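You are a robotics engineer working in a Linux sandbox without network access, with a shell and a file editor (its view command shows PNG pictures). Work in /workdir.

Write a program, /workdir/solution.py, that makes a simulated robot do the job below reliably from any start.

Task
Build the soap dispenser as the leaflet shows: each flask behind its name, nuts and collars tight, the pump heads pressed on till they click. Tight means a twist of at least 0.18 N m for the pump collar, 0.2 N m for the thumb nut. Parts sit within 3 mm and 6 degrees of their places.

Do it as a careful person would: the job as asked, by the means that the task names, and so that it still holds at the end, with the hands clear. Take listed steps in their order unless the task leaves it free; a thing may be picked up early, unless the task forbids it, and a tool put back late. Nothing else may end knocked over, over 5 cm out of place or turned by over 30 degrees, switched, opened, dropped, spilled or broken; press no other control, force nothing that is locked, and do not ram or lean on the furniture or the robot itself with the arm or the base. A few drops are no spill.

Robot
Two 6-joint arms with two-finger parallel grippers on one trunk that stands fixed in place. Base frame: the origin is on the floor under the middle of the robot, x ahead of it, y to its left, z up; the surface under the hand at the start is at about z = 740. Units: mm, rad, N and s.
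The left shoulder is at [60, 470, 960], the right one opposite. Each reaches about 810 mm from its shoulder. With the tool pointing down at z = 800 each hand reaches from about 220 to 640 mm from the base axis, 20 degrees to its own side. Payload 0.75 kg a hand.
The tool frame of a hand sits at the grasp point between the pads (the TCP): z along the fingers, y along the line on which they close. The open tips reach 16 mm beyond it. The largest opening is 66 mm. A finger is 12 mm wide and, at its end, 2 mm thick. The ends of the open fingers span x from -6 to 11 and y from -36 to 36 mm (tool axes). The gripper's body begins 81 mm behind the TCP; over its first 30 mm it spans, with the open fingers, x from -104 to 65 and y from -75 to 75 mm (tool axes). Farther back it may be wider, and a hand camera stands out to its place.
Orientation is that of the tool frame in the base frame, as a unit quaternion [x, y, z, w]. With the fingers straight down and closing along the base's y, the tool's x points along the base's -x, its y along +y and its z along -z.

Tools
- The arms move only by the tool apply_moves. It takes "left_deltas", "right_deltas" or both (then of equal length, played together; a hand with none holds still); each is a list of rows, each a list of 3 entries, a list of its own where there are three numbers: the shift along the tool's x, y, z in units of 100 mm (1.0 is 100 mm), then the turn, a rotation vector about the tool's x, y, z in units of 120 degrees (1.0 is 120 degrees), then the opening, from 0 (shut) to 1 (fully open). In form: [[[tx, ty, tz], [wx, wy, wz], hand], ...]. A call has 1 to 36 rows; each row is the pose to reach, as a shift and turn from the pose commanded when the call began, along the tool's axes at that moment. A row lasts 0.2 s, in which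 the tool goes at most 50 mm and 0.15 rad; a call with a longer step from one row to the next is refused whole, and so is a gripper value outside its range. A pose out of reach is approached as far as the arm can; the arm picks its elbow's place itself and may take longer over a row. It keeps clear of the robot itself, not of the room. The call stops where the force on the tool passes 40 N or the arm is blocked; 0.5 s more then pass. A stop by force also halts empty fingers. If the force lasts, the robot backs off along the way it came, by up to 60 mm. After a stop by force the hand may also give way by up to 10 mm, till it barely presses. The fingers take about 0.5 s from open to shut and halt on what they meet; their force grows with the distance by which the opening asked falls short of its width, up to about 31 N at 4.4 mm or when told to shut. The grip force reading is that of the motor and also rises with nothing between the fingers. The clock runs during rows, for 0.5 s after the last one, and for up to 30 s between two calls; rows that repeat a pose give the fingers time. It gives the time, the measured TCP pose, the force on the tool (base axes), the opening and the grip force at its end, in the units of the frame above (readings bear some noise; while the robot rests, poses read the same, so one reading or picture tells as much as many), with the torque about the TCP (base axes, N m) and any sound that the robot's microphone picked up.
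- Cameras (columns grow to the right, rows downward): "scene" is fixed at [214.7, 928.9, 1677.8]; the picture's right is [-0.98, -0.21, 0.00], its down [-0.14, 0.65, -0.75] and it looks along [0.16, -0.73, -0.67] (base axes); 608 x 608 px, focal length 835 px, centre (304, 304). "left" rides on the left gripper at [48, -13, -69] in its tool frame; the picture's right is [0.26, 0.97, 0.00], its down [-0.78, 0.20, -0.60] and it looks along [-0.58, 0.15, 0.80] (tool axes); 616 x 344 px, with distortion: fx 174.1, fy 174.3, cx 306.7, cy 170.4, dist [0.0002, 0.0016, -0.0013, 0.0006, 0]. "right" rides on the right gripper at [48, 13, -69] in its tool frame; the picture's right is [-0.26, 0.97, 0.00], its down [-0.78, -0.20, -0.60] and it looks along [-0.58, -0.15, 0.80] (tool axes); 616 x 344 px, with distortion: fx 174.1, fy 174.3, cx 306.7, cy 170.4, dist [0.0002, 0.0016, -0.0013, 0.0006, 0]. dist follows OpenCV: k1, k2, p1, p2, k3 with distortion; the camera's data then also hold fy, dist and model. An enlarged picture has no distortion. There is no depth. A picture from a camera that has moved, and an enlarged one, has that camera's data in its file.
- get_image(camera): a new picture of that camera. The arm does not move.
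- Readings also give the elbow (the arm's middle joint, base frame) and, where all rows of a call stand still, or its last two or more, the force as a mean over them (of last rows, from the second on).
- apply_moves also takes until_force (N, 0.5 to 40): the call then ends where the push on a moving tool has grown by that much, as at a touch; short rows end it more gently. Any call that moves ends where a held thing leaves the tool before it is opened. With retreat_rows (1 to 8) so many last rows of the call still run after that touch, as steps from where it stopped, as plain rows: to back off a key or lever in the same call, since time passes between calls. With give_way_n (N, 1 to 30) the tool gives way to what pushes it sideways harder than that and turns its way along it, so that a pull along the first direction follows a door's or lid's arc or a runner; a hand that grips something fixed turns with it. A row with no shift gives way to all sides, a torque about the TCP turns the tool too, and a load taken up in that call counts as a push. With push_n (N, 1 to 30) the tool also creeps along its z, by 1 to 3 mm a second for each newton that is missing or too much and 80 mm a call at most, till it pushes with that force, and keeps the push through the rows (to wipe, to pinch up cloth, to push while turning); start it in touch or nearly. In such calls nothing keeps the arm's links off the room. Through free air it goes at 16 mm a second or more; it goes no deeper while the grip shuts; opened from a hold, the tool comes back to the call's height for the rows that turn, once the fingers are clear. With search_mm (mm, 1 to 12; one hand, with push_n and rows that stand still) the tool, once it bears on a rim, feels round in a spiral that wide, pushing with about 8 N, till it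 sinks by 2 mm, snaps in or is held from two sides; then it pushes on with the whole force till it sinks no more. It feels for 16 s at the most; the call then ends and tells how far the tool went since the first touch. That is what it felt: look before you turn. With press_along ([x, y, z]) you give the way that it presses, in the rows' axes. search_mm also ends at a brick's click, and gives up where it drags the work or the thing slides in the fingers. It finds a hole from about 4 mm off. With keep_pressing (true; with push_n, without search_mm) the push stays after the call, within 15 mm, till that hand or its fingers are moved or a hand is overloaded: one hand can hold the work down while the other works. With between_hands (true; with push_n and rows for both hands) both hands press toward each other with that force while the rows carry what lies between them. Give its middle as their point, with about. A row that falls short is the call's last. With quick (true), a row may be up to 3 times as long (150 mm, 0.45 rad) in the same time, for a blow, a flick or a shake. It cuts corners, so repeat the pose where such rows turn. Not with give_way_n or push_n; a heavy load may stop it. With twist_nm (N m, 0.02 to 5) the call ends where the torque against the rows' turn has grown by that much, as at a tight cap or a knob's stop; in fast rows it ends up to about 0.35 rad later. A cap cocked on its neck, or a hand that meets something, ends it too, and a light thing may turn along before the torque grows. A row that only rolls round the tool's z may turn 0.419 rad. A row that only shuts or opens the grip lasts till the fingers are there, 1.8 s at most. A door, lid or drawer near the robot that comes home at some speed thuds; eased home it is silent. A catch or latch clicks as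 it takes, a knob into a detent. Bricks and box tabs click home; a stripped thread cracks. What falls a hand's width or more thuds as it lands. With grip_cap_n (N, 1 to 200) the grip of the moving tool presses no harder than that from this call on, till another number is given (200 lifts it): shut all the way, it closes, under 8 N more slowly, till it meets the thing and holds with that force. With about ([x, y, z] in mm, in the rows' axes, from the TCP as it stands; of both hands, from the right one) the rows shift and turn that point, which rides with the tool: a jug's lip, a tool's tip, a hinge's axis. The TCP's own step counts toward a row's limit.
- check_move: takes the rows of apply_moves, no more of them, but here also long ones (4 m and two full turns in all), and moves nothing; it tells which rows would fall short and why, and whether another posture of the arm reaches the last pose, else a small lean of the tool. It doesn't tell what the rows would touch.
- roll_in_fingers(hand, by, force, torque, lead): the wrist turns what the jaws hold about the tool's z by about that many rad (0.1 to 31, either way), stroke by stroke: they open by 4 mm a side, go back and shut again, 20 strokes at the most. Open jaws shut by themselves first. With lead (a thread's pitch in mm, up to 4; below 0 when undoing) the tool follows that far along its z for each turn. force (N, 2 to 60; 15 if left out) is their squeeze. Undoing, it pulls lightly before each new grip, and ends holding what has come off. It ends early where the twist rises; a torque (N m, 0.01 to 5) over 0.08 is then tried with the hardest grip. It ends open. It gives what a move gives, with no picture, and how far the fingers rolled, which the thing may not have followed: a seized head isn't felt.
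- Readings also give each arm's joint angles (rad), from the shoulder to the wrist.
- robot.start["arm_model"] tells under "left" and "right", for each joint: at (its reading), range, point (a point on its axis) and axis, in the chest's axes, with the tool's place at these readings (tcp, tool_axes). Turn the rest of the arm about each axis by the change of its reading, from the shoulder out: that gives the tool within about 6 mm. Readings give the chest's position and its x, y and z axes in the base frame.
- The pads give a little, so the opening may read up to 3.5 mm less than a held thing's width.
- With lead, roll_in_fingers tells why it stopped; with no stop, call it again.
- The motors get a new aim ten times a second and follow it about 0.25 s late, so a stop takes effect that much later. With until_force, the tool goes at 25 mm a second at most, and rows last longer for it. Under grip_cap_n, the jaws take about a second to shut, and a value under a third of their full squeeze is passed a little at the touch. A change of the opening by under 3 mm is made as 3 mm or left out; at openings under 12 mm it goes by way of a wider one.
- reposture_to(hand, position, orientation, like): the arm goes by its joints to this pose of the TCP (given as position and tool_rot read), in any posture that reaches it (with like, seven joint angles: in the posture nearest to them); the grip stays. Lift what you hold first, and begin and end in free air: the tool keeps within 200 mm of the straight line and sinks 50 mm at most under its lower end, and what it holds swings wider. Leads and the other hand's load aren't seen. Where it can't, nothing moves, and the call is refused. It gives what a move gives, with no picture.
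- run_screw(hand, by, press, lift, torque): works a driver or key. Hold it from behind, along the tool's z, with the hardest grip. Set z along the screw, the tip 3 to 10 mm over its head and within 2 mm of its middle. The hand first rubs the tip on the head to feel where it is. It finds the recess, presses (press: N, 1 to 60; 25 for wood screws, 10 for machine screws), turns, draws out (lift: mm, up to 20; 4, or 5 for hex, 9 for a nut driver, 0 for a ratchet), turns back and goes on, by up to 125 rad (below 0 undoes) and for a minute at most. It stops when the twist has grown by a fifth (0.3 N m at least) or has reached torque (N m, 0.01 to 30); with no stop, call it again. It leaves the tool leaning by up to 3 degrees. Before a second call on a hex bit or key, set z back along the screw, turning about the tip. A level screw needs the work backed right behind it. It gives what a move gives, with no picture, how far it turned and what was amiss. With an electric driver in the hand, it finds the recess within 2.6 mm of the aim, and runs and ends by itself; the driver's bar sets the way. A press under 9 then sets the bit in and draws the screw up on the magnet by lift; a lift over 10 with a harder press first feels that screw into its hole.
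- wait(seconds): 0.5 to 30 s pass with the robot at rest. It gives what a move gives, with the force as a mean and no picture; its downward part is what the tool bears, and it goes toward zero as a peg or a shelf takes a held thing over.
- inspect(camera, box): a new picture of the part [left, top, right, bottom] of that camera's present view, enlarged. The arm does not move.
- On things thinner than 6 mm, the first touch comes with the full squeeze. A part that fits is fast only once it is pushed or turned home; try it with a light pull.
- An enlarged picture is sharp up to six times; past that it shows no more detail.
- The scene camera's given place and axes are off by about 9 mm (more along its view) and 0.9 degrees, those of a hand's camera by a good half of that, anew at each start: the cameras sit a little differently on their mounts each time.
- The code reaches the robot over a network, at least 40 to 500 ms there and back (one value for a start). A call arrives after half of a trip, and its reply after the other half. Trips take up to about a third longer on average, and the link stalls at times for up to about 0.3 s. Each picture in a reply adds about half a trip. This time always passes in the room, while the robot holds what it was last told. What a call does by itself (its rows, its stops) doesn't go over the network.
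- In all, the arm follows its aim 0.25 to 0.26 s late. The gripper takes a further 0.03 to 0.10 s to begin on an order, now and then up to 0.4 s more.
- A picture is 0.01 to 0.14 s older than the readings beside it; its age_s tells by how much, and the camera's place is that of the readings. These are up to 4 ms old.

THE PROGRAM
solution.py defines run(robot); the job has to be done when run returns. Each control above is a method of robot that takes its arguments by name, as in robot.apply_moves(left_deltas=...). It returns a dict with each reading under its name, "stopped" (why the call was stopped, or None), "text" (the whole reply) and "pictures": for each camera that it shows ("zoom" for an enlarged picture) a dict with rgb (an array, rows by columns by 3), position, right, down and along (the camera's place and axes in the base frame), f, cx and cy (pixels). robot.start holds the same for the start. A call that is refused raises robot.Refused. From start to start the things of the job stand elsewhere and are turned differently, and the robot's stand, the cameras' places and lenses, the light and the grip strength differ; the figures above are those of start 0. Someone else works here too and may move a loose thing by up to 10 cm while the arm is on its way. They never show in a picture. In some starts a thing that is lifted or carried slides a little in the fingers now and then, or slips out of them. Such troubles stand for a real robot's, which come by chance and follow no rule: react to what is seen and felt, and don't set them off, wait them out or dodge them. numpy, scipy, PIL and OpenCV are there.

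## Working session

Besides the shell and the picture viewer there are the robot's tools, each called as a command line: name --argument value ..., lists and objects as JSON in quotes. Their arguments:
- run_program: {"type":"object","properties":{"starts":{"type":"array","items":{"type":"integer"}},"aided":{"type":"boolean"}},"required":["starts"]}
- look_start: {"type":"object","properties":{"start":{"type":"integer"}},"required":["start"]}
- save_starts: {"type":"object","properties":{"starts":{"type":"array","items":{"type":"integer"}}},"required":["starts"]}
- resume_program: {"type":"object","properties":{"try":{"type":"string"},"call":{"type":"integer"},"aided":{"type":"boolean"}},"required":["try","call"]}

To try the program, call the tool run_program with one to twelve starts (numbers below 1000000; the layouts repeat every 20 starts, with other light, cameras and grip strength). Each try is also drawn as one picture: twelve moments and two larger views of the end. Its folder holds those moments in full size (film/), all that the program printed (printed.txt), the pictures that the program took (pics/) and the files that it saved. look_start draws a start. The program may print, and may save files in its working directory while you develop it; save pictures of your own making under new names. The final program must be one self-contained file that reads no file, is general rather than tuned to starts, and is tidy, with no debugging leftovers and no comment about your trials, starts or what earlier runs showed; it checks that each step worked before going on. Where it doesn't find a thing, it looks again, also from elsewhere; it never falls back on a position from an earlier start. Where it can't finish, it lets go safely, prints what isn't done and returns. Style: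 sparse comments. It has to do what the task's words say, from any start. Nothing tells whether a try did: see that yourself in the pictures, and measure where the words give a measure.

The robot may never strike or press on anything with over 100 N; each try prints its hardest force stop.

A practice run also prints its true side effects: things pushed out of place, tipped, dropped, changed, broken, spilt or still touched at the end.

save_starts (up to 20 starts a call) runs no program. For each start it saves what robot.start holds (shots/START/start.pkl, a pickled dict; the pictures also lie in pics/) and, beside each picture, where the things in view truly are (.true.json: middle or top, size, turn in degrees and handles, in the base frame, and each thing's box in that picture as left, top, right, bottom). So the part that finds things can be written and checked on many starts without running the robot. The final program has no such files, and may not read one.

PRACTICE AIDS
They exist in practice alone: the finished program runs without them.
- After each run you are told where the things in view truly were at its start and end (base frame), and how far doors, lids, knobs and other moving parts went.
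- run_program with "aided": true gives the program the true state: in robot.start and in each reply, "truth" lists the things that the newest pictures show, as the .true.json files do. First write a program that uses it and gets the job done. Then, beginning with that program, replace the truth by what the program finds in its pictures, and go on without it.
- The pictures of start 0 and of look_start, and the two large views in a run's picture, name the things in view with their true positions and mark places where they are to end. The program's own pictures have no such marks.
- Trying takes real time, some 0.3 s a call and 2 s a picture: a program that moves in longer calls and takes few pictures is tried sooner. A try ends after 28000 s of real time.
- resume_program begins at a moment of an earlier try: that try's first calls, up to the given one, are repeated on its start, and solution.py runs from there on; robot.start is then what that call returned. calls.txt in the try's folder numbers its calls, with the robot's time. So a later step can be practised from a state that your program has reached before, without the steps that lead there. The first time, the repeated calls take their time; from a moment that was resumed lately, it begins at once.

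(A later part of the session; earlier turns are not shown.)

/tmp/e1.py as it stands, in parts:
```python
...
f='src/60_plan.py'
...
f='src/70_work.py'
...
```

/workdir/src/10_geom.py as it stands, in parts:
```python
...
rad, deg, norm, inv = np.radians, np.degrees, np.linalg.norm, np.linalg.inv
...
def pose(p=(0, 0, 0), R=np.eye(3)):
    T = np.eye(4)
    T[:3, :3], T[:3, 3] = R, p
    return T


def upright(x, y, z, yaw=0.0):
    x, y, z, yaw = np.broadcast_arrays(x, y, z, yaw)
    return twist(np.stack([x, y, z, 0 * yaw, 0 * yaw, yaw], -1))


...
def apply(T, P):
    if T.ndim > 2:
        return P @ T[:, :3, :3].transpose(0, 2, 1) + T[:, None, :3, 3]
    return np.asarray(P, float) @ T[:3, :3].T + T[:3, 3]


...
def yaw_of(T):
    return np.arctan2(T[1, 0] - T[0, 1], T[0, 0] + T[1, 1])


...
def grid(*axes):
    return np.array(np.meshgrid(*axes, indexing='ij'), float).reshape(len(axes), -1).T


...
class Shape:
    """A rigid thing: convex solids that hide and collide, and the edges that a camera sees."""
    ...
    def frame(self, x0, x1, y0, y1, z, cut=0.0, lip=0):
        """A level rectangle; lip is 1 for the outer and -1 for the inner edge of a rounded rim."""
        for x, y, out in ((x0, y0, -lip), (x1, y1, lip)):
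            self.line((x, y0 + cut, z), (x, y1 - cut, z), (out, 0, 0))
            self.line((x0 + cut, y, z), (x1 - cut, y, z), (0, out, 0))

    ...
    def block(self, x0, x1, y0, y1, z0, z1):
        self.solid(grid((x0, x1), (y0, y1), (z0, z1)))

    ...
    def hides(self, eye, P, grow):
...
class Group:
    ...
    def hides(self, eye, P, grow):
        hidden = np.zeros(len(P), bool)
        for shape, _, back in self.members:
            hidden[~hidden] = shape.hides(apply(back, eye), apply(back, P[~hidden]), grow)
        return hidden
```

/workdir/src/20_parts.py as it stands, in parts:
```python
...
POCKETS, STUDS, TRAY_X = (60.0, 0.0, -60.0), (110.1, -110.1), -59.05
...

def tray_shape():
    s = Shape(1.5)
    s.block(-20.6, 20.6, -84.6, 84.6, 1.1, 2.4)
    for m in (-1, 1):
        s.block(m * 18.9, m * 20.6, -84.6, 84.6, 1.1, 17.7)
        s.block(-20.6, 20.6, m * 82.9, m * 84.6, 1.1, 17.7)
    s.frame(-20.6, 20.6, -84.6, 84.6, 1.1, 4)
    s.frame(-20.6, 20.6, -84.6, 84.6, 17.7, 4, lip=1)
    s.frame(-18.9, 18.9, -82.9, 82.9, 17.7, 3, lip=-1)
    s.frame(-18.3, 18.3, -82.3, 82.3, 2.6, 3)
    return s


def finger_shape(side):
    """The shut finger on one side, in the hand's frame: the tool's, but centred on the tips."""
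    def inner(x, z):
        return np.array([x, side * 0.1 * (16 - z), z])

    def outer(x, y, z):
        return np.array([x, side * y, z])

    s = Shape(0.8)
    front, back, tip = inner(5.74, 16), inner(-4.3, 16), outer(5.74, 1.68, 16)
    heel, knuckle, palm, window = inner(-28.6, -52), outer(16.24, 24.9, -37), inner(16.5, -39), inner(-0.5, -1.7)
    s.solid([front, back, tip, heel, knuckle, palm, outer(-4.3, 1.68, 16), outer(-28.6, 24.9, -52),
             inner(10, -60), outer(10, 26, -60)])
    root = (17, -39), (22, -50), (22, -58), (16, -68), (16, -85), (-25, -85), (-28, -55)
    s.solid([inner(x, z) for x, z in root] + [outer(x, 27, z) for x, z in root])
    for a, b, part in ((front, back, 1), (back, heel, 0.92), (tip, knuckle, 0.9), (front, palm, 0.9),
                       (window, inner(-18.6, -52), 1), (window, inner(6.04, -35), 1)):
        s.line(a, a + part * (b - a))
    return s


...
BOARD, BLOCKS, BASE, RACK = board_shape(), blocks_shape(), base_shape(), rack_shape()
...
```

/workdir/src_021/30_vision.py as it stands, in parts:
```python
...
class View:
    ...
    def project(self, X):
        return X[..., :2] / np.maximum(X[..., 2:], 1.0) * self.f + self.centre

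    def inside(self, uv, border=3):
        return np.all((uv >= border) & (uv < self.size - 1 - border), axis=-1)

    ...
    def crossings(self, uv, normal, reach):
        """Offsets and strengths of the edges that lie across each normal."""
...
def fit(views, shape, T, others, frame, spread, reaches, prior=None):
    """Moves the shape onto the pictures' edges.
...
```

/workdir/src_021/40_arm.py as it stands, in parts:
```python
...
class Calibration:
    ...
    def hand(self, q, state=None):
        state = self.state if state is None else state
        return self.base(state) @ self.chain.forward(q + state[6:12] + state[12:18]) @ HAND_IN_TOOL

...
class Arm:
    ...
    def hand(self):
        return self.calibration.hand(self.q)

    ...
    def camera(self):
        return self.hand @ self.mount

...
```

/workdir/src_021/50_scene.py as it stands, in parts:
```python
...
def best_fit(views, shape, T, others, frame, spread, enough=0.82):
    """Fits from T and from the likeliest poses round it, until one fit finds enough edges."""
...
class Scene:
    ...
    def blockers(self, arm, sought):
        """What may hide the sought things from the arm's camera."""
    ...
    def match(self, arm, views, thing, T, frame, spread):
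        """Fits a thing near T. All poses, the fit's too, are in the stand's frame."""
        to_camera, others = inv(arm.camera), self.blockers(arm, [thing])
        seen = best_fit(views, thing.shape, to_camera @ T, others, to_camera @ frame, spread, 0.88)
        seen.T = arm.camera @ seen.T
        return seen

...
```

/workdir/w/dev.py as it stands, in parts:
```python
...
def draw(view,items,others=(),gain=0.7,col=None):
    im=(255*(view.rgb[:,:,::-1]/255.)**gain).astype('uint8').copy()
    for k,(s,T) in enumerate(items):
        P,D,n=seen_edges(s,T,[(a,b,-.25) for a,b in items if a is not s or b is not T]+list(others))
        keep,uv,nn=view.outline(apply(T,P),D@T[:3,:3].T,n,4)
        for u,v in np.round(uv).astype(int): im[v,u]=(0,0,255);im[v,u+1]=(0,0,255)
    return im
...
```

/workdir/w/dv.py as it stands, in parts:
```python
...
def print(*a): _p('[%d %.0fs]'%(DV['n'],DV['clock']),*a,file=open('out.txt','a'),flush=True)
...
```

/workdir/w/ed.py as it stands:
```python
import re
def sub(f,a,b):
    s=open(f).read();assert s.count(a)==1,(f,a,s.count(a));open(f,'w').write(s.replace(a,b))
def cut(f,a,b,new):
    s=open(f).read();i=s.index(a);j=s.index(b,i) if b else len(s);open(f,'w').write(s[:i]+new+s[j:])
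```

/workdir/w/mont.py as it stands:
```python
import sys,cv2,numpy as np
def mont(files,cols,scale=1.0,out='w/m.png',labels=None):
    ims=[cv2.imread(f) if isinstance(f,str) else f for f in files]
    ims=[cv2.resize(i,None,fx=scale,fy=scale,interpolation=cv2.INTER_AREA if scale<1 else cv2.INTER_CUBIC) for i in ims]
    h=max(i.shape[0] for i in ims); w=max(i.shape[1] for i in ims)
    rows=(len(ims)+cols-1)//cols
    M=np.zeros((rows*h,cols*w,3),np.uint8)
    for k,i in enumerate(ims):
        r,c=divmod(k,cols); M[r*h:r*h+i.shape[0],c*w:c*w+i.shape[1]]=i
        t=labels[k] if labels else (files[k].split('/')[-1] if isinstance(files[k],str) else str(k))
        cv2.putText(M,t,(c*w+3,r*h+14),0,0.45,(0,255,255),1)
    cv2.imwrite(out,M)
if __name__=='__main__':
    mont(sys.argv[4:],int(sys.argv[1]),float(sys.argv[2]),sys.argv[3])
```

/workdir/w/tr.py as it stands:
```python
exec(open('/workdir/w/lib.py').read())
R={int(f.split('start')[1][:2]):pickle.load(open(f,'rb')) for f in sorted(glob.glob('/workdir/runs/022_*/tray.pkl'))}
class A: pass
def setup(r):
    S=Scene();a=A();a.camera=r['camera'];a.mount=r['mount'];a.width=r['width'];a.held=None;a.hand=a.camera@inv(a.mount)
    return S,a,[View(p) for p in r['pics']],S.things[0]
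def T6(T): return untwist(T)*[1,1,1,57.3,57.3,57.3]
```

View /tmp/m.png

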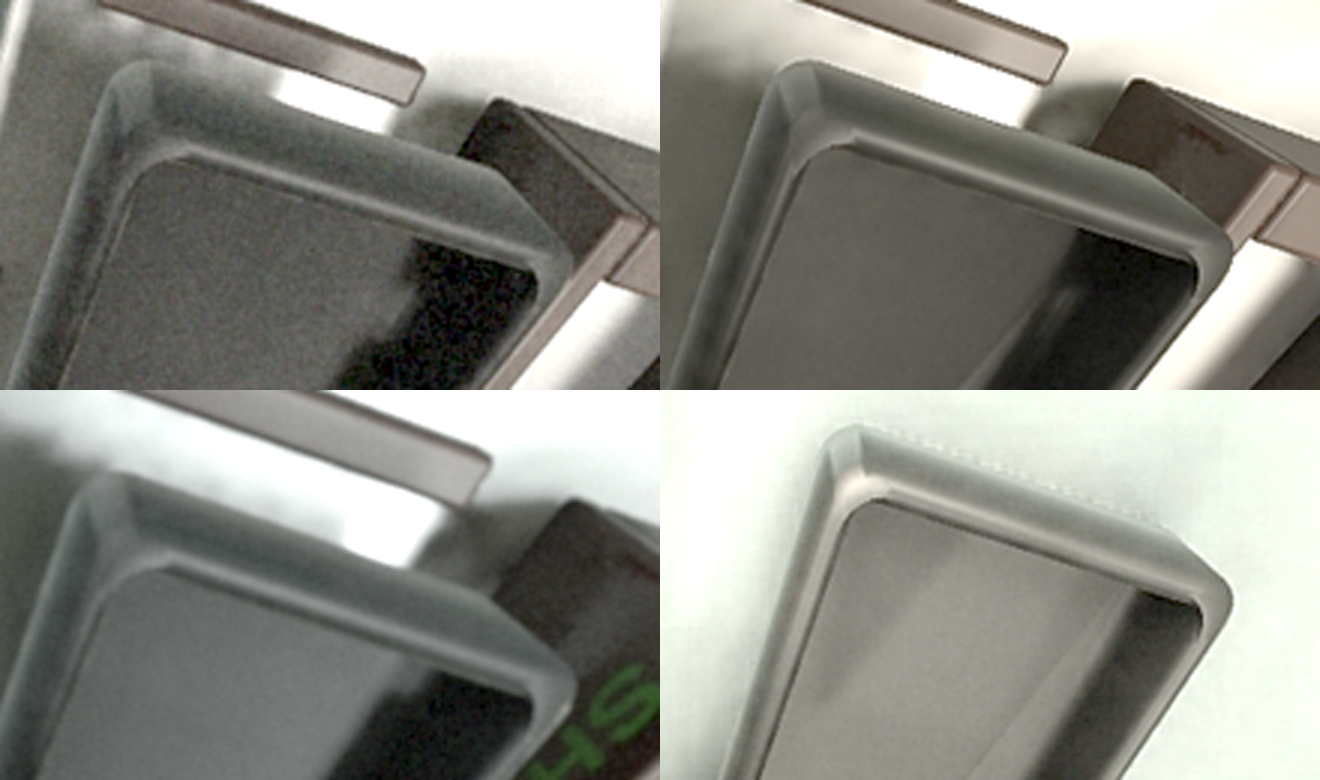

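```bash
cd /workdir && cat > /tmp/t4.py <<'EOF'
exec(open('/workdir/w/tr.py').read())
def shape(p):
    a,za,b,zb,c,zc,d,zd=p;s=Shape(1.5);X,Y=21,85
    s.block(-X+a,X-a,-Y+a,Y-a,za,max(zd-.3,za+.2))
    o=max(a,b);zt=min(zb,zc)
    for m in(-1,1):
        s.block(m*(X-c),m*(X-o),-Y+o,Y-o,za,zt);s.block(-X+o,X-o,m*(Y-c),m*(Y-o),za,zt)
    s.frame(-X+a,X-a,-Y+a,Y-a,za,4);s.frame(-X+b,X-b,-Y+b,Y-b,zb,4,1);s.frame(-X+c,X-c,-Y+c,Y-c,zc,3,-1);s.frame(-X+d,X-d,-Y+d,Y-d,zd,3)
    return s
D=[]
for s,recs in R.items():
    for r in recs[1:]:
        S,a,V,t=setup(r);D.append([V[-1:],S.blockers(a,[t]),inv(a.camera)@r['seen'],s,r['n'],a])
def score(p,keep=False):
    sh=shape(p);o=[]
    for d in D:
        T=d[2];f=(best_fit(d[0],sh,T,d[1],T,[2,2,2,.03,.04,.02],.99) if keep else fit(d[0],sh,T,d[1],T,[2,2,2,.03,.04,.02],(.6,.4)));o.append(f.share)
        if keep: d[2]=f.T
    if keep: print(np.round(o,2))
    return np.mean(o)
p=np.array([.5,1.3,.5,17,2.6,17.9,3,2.6])
for it in range(3):
    score(p,True);best=score(p)
    for k in range(8):
        for st in(.5,-.5,.25,-.25):
            q=p.copy();q[k]+=st*(1.5 if k in(1,3,7) else 1)
            if q.min()<0 or q[5]>18.05 or q[6]<q[4]: continue
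            v=score(q)
            if v>best+.001: best,p=v,q
    print(p,best)
score(p,True)
for d in D:
    if d[4]>60: print(d[3],d[4],T6(inv(upright(TRAY_X,0,764))@d[5].camera@d[2]@upright(0,0,0,np.pi*((d[5].camera@d[2])[0,0]<0))).round(1))
EOF
timeout 550 python3 /tmp/t4.py
```

```text
[0.85 0.89 0.94 0.9  0.88 0.98 0.99 0.89 0.91 0.81 0.91 0.84 0.93 0.95 0.91 0.86 0.85 0.91 0.91 0.89 0.95 0.93 0.87 0.82 0.88 0.82 0.96 0.95]
[ 0.5   0.93  0.5  17.    2.6  17.4   3.    2.6 ] 0.8988618570942035
[0.87 0.88 0.94 0.91 0.89 0.98 0.99 0.9  0.92 0.82 0.93 0.83 0.95 0.95 0.9  0.88 0.87 0.89 0.94 0.91 0.99 0.92 0.95 0.84 0.87 0.82 0.96 0.95]
[ 0.5   0.18  0.5  17.    2.6  17.4   3.    2.6 ] 0.908200935118919
[0.88 0.88 0.94 0.9  0.88 0.96 1.   0.9  0.92 0.82 0.93 0.83 0.96 0.86 0.91 0.87 0.86 0.89 0.93 0.94 0.99 0.92 0.95 0.84 0.88 0.87 0.97 0.99]
[ 0.5   0.18  0.5  17.    2.6  17.4   3.    2.6 ] 0.9090096690218976
[0.87 0.88 0.94 0.9  0.89 0.96 1.   0.9  0.92 0.82 0.93 0.83 0.96 0.89 0.91 0.87 0.86 0.89 0.94 0.95 0.99 0.92 0.95 0.84 0.88 0.86 0.96 0.99]
52 74 [-0.7 -0.9 -1.4 -1.8  0.7 -0.4]
52 77 [ 2.  -0.5 -2.8 -0.7 -4.5 -0.3]
52 80 [ 0.1 -0.7 -1.   1.3 -2.2  0.7]
55 74 [ 0.4 -1.4  1.1 -2.2 -3.6  0.2]
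55 77 [ 3.2 -2.8  0.1 -1.9 -4.8  0.2]
55 80 [ 0.8  0.3  2.3 -4.1 -1.1 -0.8]
57 75 [-0.2 -0.4 -2.9 -1.2  0.6 -0.5]
57 78 [ 2.  -0.7 -2.7 -0.9 -4.7 -0.8]
57 81 [ 0.5 -0.3 -1.5  1.2 -2.4  0.3]
63 71 [-1.   1.3 -0.4 -0.1 -1.5  0.5]
63 74 [ 2.9 -0.4 -2.7 -0.6 -4.4  0.1]
63 77 [ 0.6  0.5 -1.1  0.4 -2.2  0.6]
```

```bash
cd /workdir && cat > /tmp/t5.py <<'EOF'
exec(open('/tmp/t4.py').read().split('D=[]')[0])
from scipy.optimize import least_squares
D=[]
for s,recs in R.items():
    for r in recs[1:]:
        if r['held'] or s==55 and r['n']>60: continue
        S,a,V,t=setup(r);T=upright(*r['seen'][:2,3],764 if r['n']>60 else 752,yaw_of(r['seen']))
        D.append(dict(v=V[-1],o=S.blockers(a,[t]),C=inv(a.camera),T=T,s=s,n=r['n']))
def lines(p):
    sh=shape(p);return sh,[(m[0],m[1],m[3]) for m in sh.marks]
p=np.array([.5,1.3,.5,17,2.6,17.9,3,2.6]);X=np.zeros((len(D),4))
Tof=lambda d,x:d['C']@d['T']@upright(x[0],x[1],x[2],x[3]/100)
for it,reach in enumerate((2.2,1.6,1.2,1,.8)):
    sh,L=lines(p);obs=[]
    for i,d in enumerate(D):
        T=Tof(d,X[i]);eye=inv(T)[:3,3];v=d['v']
        for j,(P,Dd,face) in enumerate(L):
            if (eye-P[0])@face>0: continue
            k=~sh.hides(eye,P,-.25)
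            for o,pl,g in d['o']: k&=~o.hides(inv(pl)[:3,3],apply(inv(pl)@T,P),g)
            k&=v.inside(v.project(apply(T,P)),8);idx=np.flatnonzero(k)
            for part in np.array_split(idx,max(1,len(idx)//20)):
                if len(part)<8: continue
                Xc=apply(T,P[part]);uv=v.project(Xc);al=v.project(apply(T,P[part]+Dd[part]))-uv;al/=norm(al,axis=1)[:,None];n=np.c_[-al[:,1],al[:,0]];sc=v.f/Xc[:,2].mean()
                off,st=v.crossings(uv,n,int(reach*sc+2));m=(np.sqrt(st)*np.exp(-.5*(off/(reach*sc*.7))**2)).argmax(1);r_=np.arange(len(m));o_=off[r_,m];ok=st[r_,m]>0
                if ok.mean()>.7 and np.median(np.abs(o_[ok]-np.median(o_[ok])))<.6:
                    c=len(part)//2;obs.append((i,j,(part[c]+.5)/len(P),uv[c]+np.median(o_[ok])*n[c],n[c],sc))
    def res(z,raw=False):
        q=z[:8];Xs=z[8:].reshape(-1,4);Ts=[Tof(d,x) for d,x in zip(D,Xs)];r=[]
        for i,j,s_,uv,n,sc in obs:
            ins,zz=q[2*(j//4):2*(j//4)+2];P=L[j][0];pt=P[int(s_*len(P))].copy();ax=j%2;pt[ax]=np.sign(pt[ax])*((21,85)[ax]-ins);pt[2]=zz
            r.append((D[i]['v'].project(apply(Ts[i],pt))-uv)@n/sc)
        return np.array(r) if raw else np.r_[np.array(r)/.2,Xs[:,2]/.8,(q[5]-17.9)/.15,(q-[.5,1.3,.5,17,2.6,17.9,3,2.6])/2]
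    z=least_squares(res,np.r_[p,X.ravel()],loss='soft_l1',max_nfev=15).x;p=z[:8];X=z[8:].reshape(-1,4);r=res(z,True)
    print(p,len(obs),[(int(sum(o[1]//4==g for o in obs)),round(float(np.median(np.abs(r[[o[1]//4==g for o in obs]]))),2)) for g in range(4)])
print(X[:,2])
for d,x in zip(D,X):
    if d['n']>60: print(d['s'],d['n'],(inv(d['C'])@Tof(d,x))[:3,3].round(1))
EOF
timeout 550 python3 /tmp/t5.py
```

```text
[ 0.66  0.94  0.96 18.05  2.21 17.85  4.86  6.07] 317 [(88, 0.27), (71, 0.22), (82, 0.18), (76, 0.22)]
[ 1.22 -0.18  0.6  18.01  2.46 17.78  4.67  6.44] 365 [(64, 0.18), (76, 0.16), (90, 0.16), (135, 0.2)]
[ 2.02 -4.12  0.6  18.31  2.67 17.69  4.68  6.85] 343 [(50, 0.16), (76, 0.12), (89, 0.08), (128, 0.16)]
[ 1.71 -0.76  0.48 18.35  2.83 17.47  4.67  7.07] 334 [(46, 0.17), (77, 0.11), (90, 0.07), (121, 0.14)]
[ 1.7  -0.44  0.47 18.34  2.84 17.46  4.66  7.06] 333 [(45, 0.16), (77, 0.11), (90, 0.06), (121, 0.13)]
[-0.9  -0.96 -3.31 -1.37 -0.68  3.38  2.04  1.34  0.69 -2.43 -1.36 -1.06  1.68 -0.04 -2.34 -1.01 -0.89]
52 74 [-59.4  -2.5 760.7]
52 77 [-59.5   0.1 762.6]
52 80 [-59.5   0.  763.3]
57 75 [-59.8  -0.1 761.6]
57 78 [-59.5   0.1 762.6]
57 81 [-59.1   0.4 762.9]
63 71 [-58.9   0.2 761.7]
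63 74 [-58.9   0.5 763. ]
63 77 [-58.8   1.  763.1]
```

```bash
cd /workdir && sed -i 's#Xs\[:,2\]/.8,(q\[5\]-17.9)/.15,(q-\[.5,1.3,.5,17,2.6,17.9,3,2.6\])/2#np.repeat(Xs[:,2],9)/1.5,np.repeat((q-[.5,1.3,.5,17,2.6,17.9,3,2.6])/[.5,.7,.7,.7,3,.3,9,9],16)/2#' /tmp/t5.py && cat >> /tmp/t5.py <<'EOF'
for k,i in enumerate((7,8,9,12,13,15)):
    d=D[i];cv2.imwrite('/tmp/i%d.png'%k,draw(d['v'],[(shape(p),Tof(d,X[i]))]+([(BASE,d['C'])] if d['n']>60 else []),d['o'][:1],.55))
EOF
timeout 550 python3 /tmp/t5.py; python3 w/mont.py 2 1.2 /tmp/m.png /tmp/i[0-5].png
```

```text
[ 0.48  1.01  0.69 17.41  2.07 17.82  4.67  5.49] 317 [(88, 0.22), (71, 0.23), (82, 0.19), (76, 0.23)]
[ 0.99  0.45  0.52 17.7   2.38 17.88  4.59  6.13] 366 [(75, 0.24), (76, 0.14), (86, 0.14), (129, 0.2)]
[ 1.16  0.47  0.47 17.83  2.53 17.84  4.57  6.36] 357 [(64, 0.19), (78, 0.12), (90, 0.11), (125, 0.18)]
[ 1.18  0.44  0.43 17.8   2.52 17.84  4.53  6.29] 351 [(63, 0.17), (77, 0.11), (90, 0.12), (121, 0.17)]
[ 1.2   0.47  0.43 17.85  2.55 17.81  4.53  6.33] 351 [(62, 0.19), (77, 0.11), (91, 0.11), (121, 0.21)]
[-0.57 -0.62 -1.23 -1.02 -0.04  3.22  0.95  1.4   0.91 -1.32 -0.69 -0.41  1.73  0.28 -0.75 -0.4  -0.31]
52 74 [-59.6   0.1 762.8]
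52 77 [-59.3   0.1 763. ]
52 80 [-59.7  -0.  764. ]
57 75 [-59.7   0.1 762.7]
57 78 [-59.7   0.  763.3]
57 81 [-59.3   0.4 763.6]
63 71 [-58.9   1.4 763.3]
63 74 [-59.1   0.5 763.6]
63 77 [-58.9   1.  763.7]
```

View /tmp/m.png

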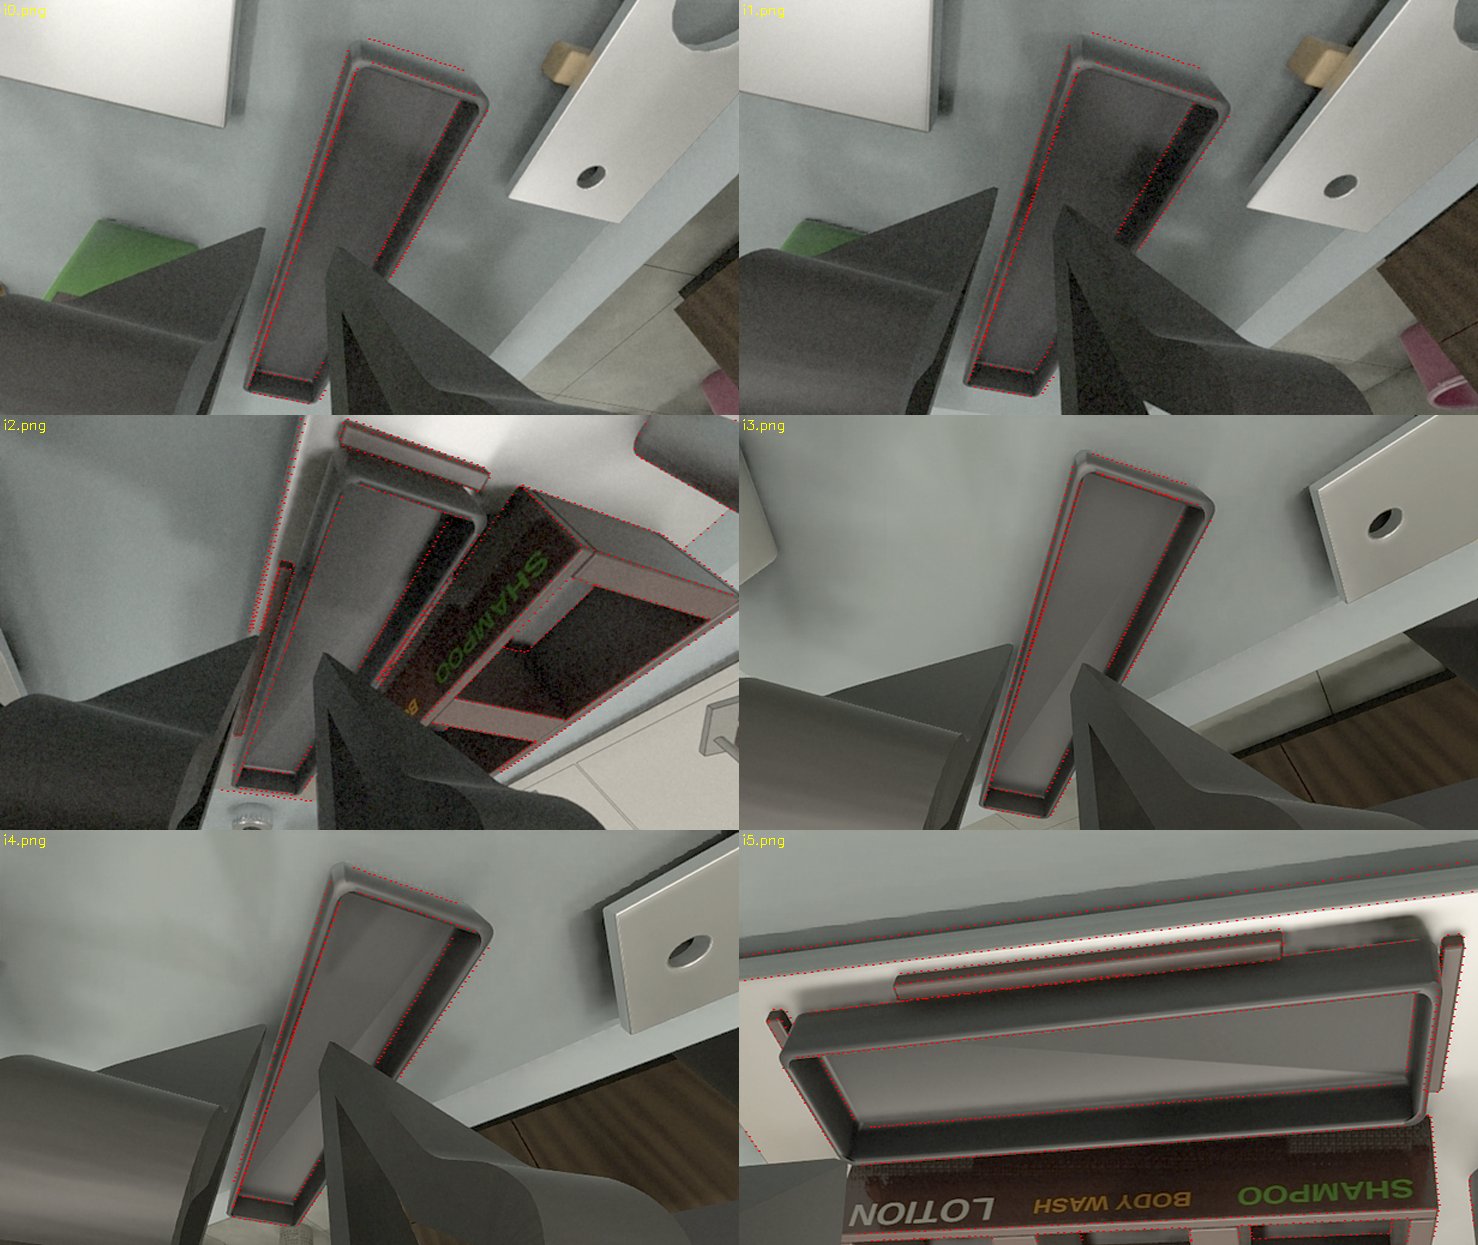

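```bash
cd /workdir && sed -i 's#\[.5,1.3,.5,17,2.6,17.9,3,2.6\]#[2,1.,.5,17.3,2.8,17.9,4.6,5.5]#g; s#\[.5,.7,.7,.7,3,.3,9,9\]#[3,.7,.7,.7,3,.3,9,9]#' /tmp/t5.py && timeout 550 python3 /tmp/t5.py; python3 w/mont.py 2 1.1 /tmp/m.png /tmp/i[1245].png
```

```text
[ 2.71 -0.58  0.39 17.58  2.46 17.83  4.33  5.65] 336 [(70, 0.56), (72, 0.16), (85, 0.14), (109, 0.21)]
[ 3.07  0.98  0.33 17.74  2.64 17.72  4.48  6.23] 361 [(44, 0.26), (77, 0.15), (86, 0.18), (154, 0.25)]
[ 3.24  0.39  0.27 17.83  2.65 17.76  4.5   6.44] 378 [(58, 0.31), (77, 0.16), (89, 0.16), (154, 0.2)]
[ 2.    1.    0.4  17.64  2.33 17.8   4.73  6.32] 247 [(0, nan), (77, 0.12), (87, 0.11), (83, 0.18)]
[ 1.96  0.4   0.27 17.57  2.39 17.83  4.66  6.29] 389 [(67, 0.54), (78, 0.12), (88, 0.13), (156, 0.2)]
[-0.67  0.04 -0.05 -1.04 -0.37  1.89  0.95  0.27  0.25 -1.33 -0.69 -0.54  1.57  0.14 -1.3   0.22 -0.3 ]
52 74 [-60.6   1.9 763.9]
52 77 [-59.1   0.1 763. ]
52 80 [-59.2   0.1 763.6]
57 75 [-59.5  -0.1 762.7]
57 78 [-59.5   0.1 763.3]
57 81 [-59.    0.4 763.5]
63 71 [-58.7  -0.  762.7]
63 74 [-59.6   0.9 764.2]
63 77 [-58.6   0.7 763.7]
numpy/_core/fromnumeric.py:3860: RuntimeWarning: Mean of empty slice.
  return _methods._mean(a, axis=axis, dtype=dtype,
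numpy/_core/_methods.py:144: RuntimeWarning: invalid value encountered in scalar divide
  ret = ret.dtype.type(ret / rcount)
```

View /tmp/m.png

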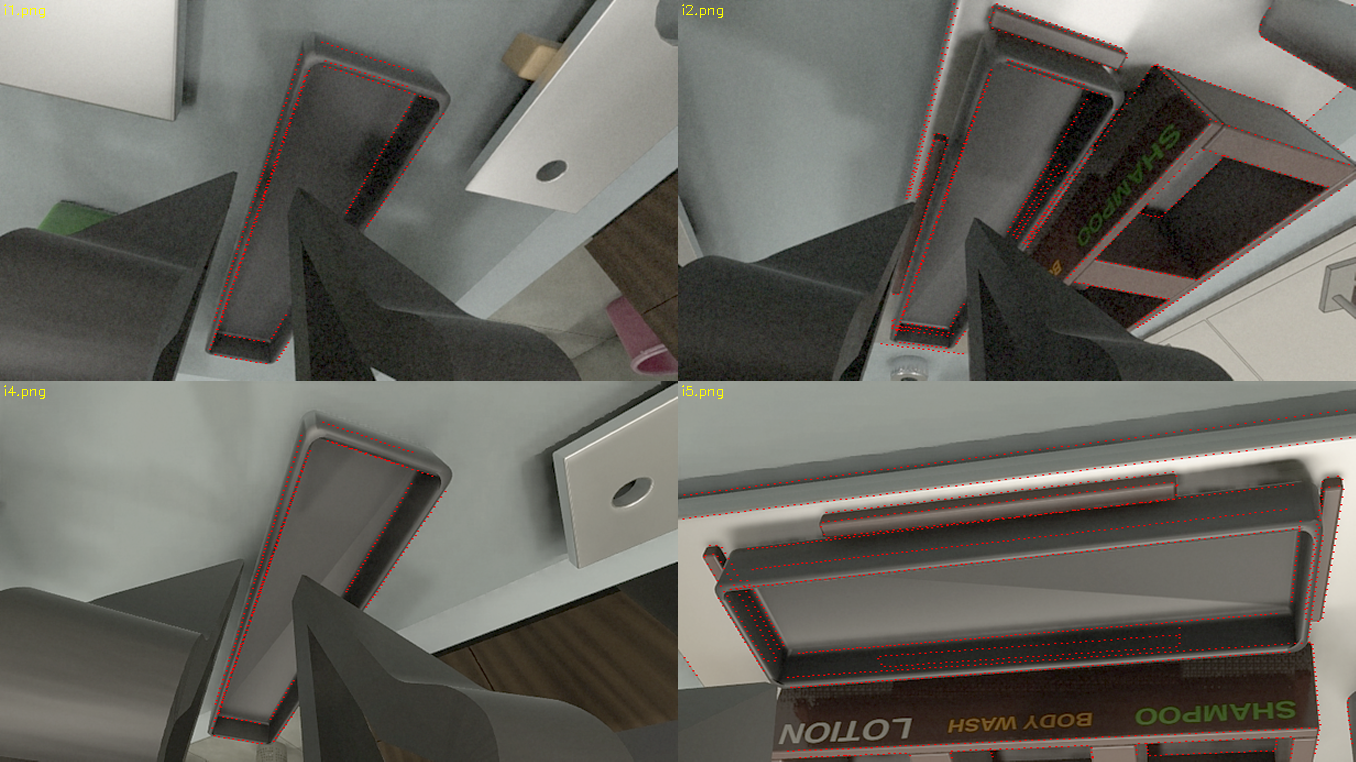

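```bash
cd /workdir && cat > /tmp/e4.py <<'EOF'
exec(open('/workdir/w/ed.py').read())
f='src/20_parts.py'
cut(f,"def tray_shape():","def finger_shape",'''def tray_shape():
    s = Shape(1.5)
    s.block(-20.3, 20.3, -84.3, 84.3, 1.1, 6.2)
    for m in (-1, 1):
        s.block(m * 18.45, m * 20.3, -84.3, 84.3, 1.1, 17.8)
        s.block(-20.3, 20.3, m * 82.45, m * 84.3, 1.1, 17.8)
    for inset, z, lip in ((0.7, 1.1, 0), (0.45, 17.7, 1), (2.55, 17.8, -1), (4.55, 6.2, 0)):
        s.frame(inset - 21, 21 - inset, inset - 85, 85 - inset, z, 3, lip)
    return s


''')
EOF
python3 /tmp/e4.py; cat > /tmp/t2.py <<'EOF'
exec(open('/workdir/w/tr.py').read())
ims=[];seat=upright(TRAY_X,0,764)
for s,recs in R.items():
    for k,r in enumerate(recs):
        S,a,V,t=setup(r)
        if r['n']>60:
            seen=S.match(a,V,t,seat,pose(seat[:3,3]),[1.5,1.5,1.5,.015,.04,.012]);c=apply(seen.T,grid((-20,20),(-84,84),[0]))[:,2]-764
            print(s,r['n'],'   %.2f/%d'%(seen.share,seen.count),T6(inv(seat)@seen.T).round(1),c.round(1))
        else:
            T=r['T']
            if k==4: T=a.hand@ld
            if k==3: ld=inv(a.hand)@T
            seen=S.match(a,V,t,T,r['frame'],r['spread'])
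            print(s,r['n'],'held'*r['held'],'%.2f/%d'%(seen.share,seen.count),T6(inv(r['frame'])@seen.T@inv(T)@r['frame']).round(1),'' if r['held'] else 'z %.1f'%seen.T[2,3])
            if r['held']: ims.append(draw(V[-1],[(t.shape,inv(a.camera)@seen.T)],S.blockers(a,[t]),.55)[:240,180:480])
cv2.imwrite('/tmp/m.png',cv2.resize(np.vstack([np.hstack(ims[:4]),np.hstack(ims[4:])]),None,fx=1.25,fy=1.25))
EOF
python3 /tmp/t2.py; grep "feel tray" runs/022_start55/out.txt | cut -c1-500
```

```text
52 32  0.91/464 [-0.9 -0.1 -1.9  0.   0.1  0.7] z 750.1
52 38  0.80/298 [-1.   0.3  0.2  0.3  0.1  0. ] z 752.2
52 41  0.81/242 [-0.1  1.9 -0.1  0.1 -0.   0.2] z 752.1
52 49 held 0.84/142 [2.9 0.5 1.5 0.1 0.3 0. ] 
52 52 held 0.80/134 [ 2.8  0.2 -1.2 -0.1 -2.3  0. ] 
52 74    0.86/196 [-0.5  0.8 -2.6 -1.4  0.8 -0.3] [-0.2 -4.4 -0.8 -4.9]
52 77    0.98/379 [ 0.7  0.2 -1.9 -0.2 -0.1  0.2] [-1.7 -2.2 -1.6 -2.1]
52 80    0.94/414 [-1.3 -0.1 -0.4  1.   2.2  0.6] [-1.1  1.8 -2.6  0.3]
55 32  0.94/429 [-2.7 -0.2  3.  -0.  -0.   2.3] z 755.0
55 38  0.83/316 [-0.3  2.2  3.3  0.1  0.2  0.4] z 755.3
55 41  0.84/282 [-0.1  1.2 -0.9  0.2  0.  -0.2] z 752.7
55 50 held 0.80/119 [1.5 0.4 2.  0.  1.3 0. ] 
55 53 held 0.89/132 [1.5 0.4 2.4 0.  1.5 0.1] 
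55 74    0.85/263 [ 0.1 -2.3  0.7 -2.  -2.5  0.3] [ 2.7 -3.1  4.4 -1.3]
55 77    0.91/452 [ 0.3 -2.   2.5 -1.  -2.9  0.9] [ 3.  -0.1  5.1  1.9]
55 80    0.86/525 [ 0.9 -1.8  2.4 -0.5 -5.1  0.7] [ 1.4 -0.2  5.   3.4]
57 32  0.80/407 [ 1.3 -0.8 -0.5 -0.  -0.1 -1.6] z 751.5
57 38  0.91/335 [-1.5 -0.8  1.  -0.   0.2  0. ] z 753.0
57 41  0.85/292 [ 0.5 -0.4 -0.1  0.1  0.  -0.2] z 752.0
57 49 held 0.89/144 [ 1.4  0.4  2.6  0.  -0.2  0.1] 
57 52 held 0.88/142 [ 1.4  0.4  2.6  0.  -0.2  0.1] 
57 75    0.89/234 [-1.4  1.5 -1.3 -0.4 -2.2 -0.2] [-1.5 -2.7  0.  -1.1]
57 78    0.94/391 [-0.1  0.  -1.  -0.3  0.2 -0.4] [-0.5 -1.5 -0.6 -1.6]
57 81    0.88/430 [-0.7  0.1 -0.1  0.6 -1.2  0.1] [-1.3  0.3 -0.5  1.2]
63 32  0.89/366 [ 2.9 -2.7 -1.9  0.2 -0.3 -0.8] z 750.1
63 38  0.92/356 [ 1.9 -0.4  1.7 -0.1  0.1  0.2] z 753.7
63 41  0.86/295 [-0.3 -0.5 -1.2  0.2 -0.  -0. ] z 751.9
63 50 held 0.85/147 [ 1.4  0.5  2.8  0.1 -0.3  0.1] 
63 53 held 0.89/153 [ 1.8  0.5  2.4  0.1 -1.8  0.2] 
63 71    0.87/247 [-1.   1.9 -1.  -0.3 -1.1  0.5] [-1.  -1.9 -0.2 -1.1]
63 74    0.94/369 [ 1.1  0.4 -1.5  0.1 -1.2  0.7] [-2.1 -1.7 -1.3 -0.9]
63 77    0.99/395 [ 0.7  0.6 -1.5  0.2 -2.5  0.5] [-2.6 -2.1 -0.8 -0.4]
[69 84s]   feel tray True |1.8 -1.0 12.8 f2|2.1 -1.1 9.6 f2|2.0 -1.1 6.7 f2|1.6 -0.6 4.8 f3|1.0 -0.3 1.6 f2|1.1 -0.3 1.6 f6|1.2 -0.5 0.4 f8|1.2 -0.5 0.1 f11|1.3 -0.6 0.1 f13|1.5 -0.6 0.0 f14|1.5 -0.5 0.2 f13|1.4 -0.6 0.2 f10|0.8 -0.4 0.6 f8|-0.3 0.4 0.3 f7 rot -1.8 -2.4 0.8
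```

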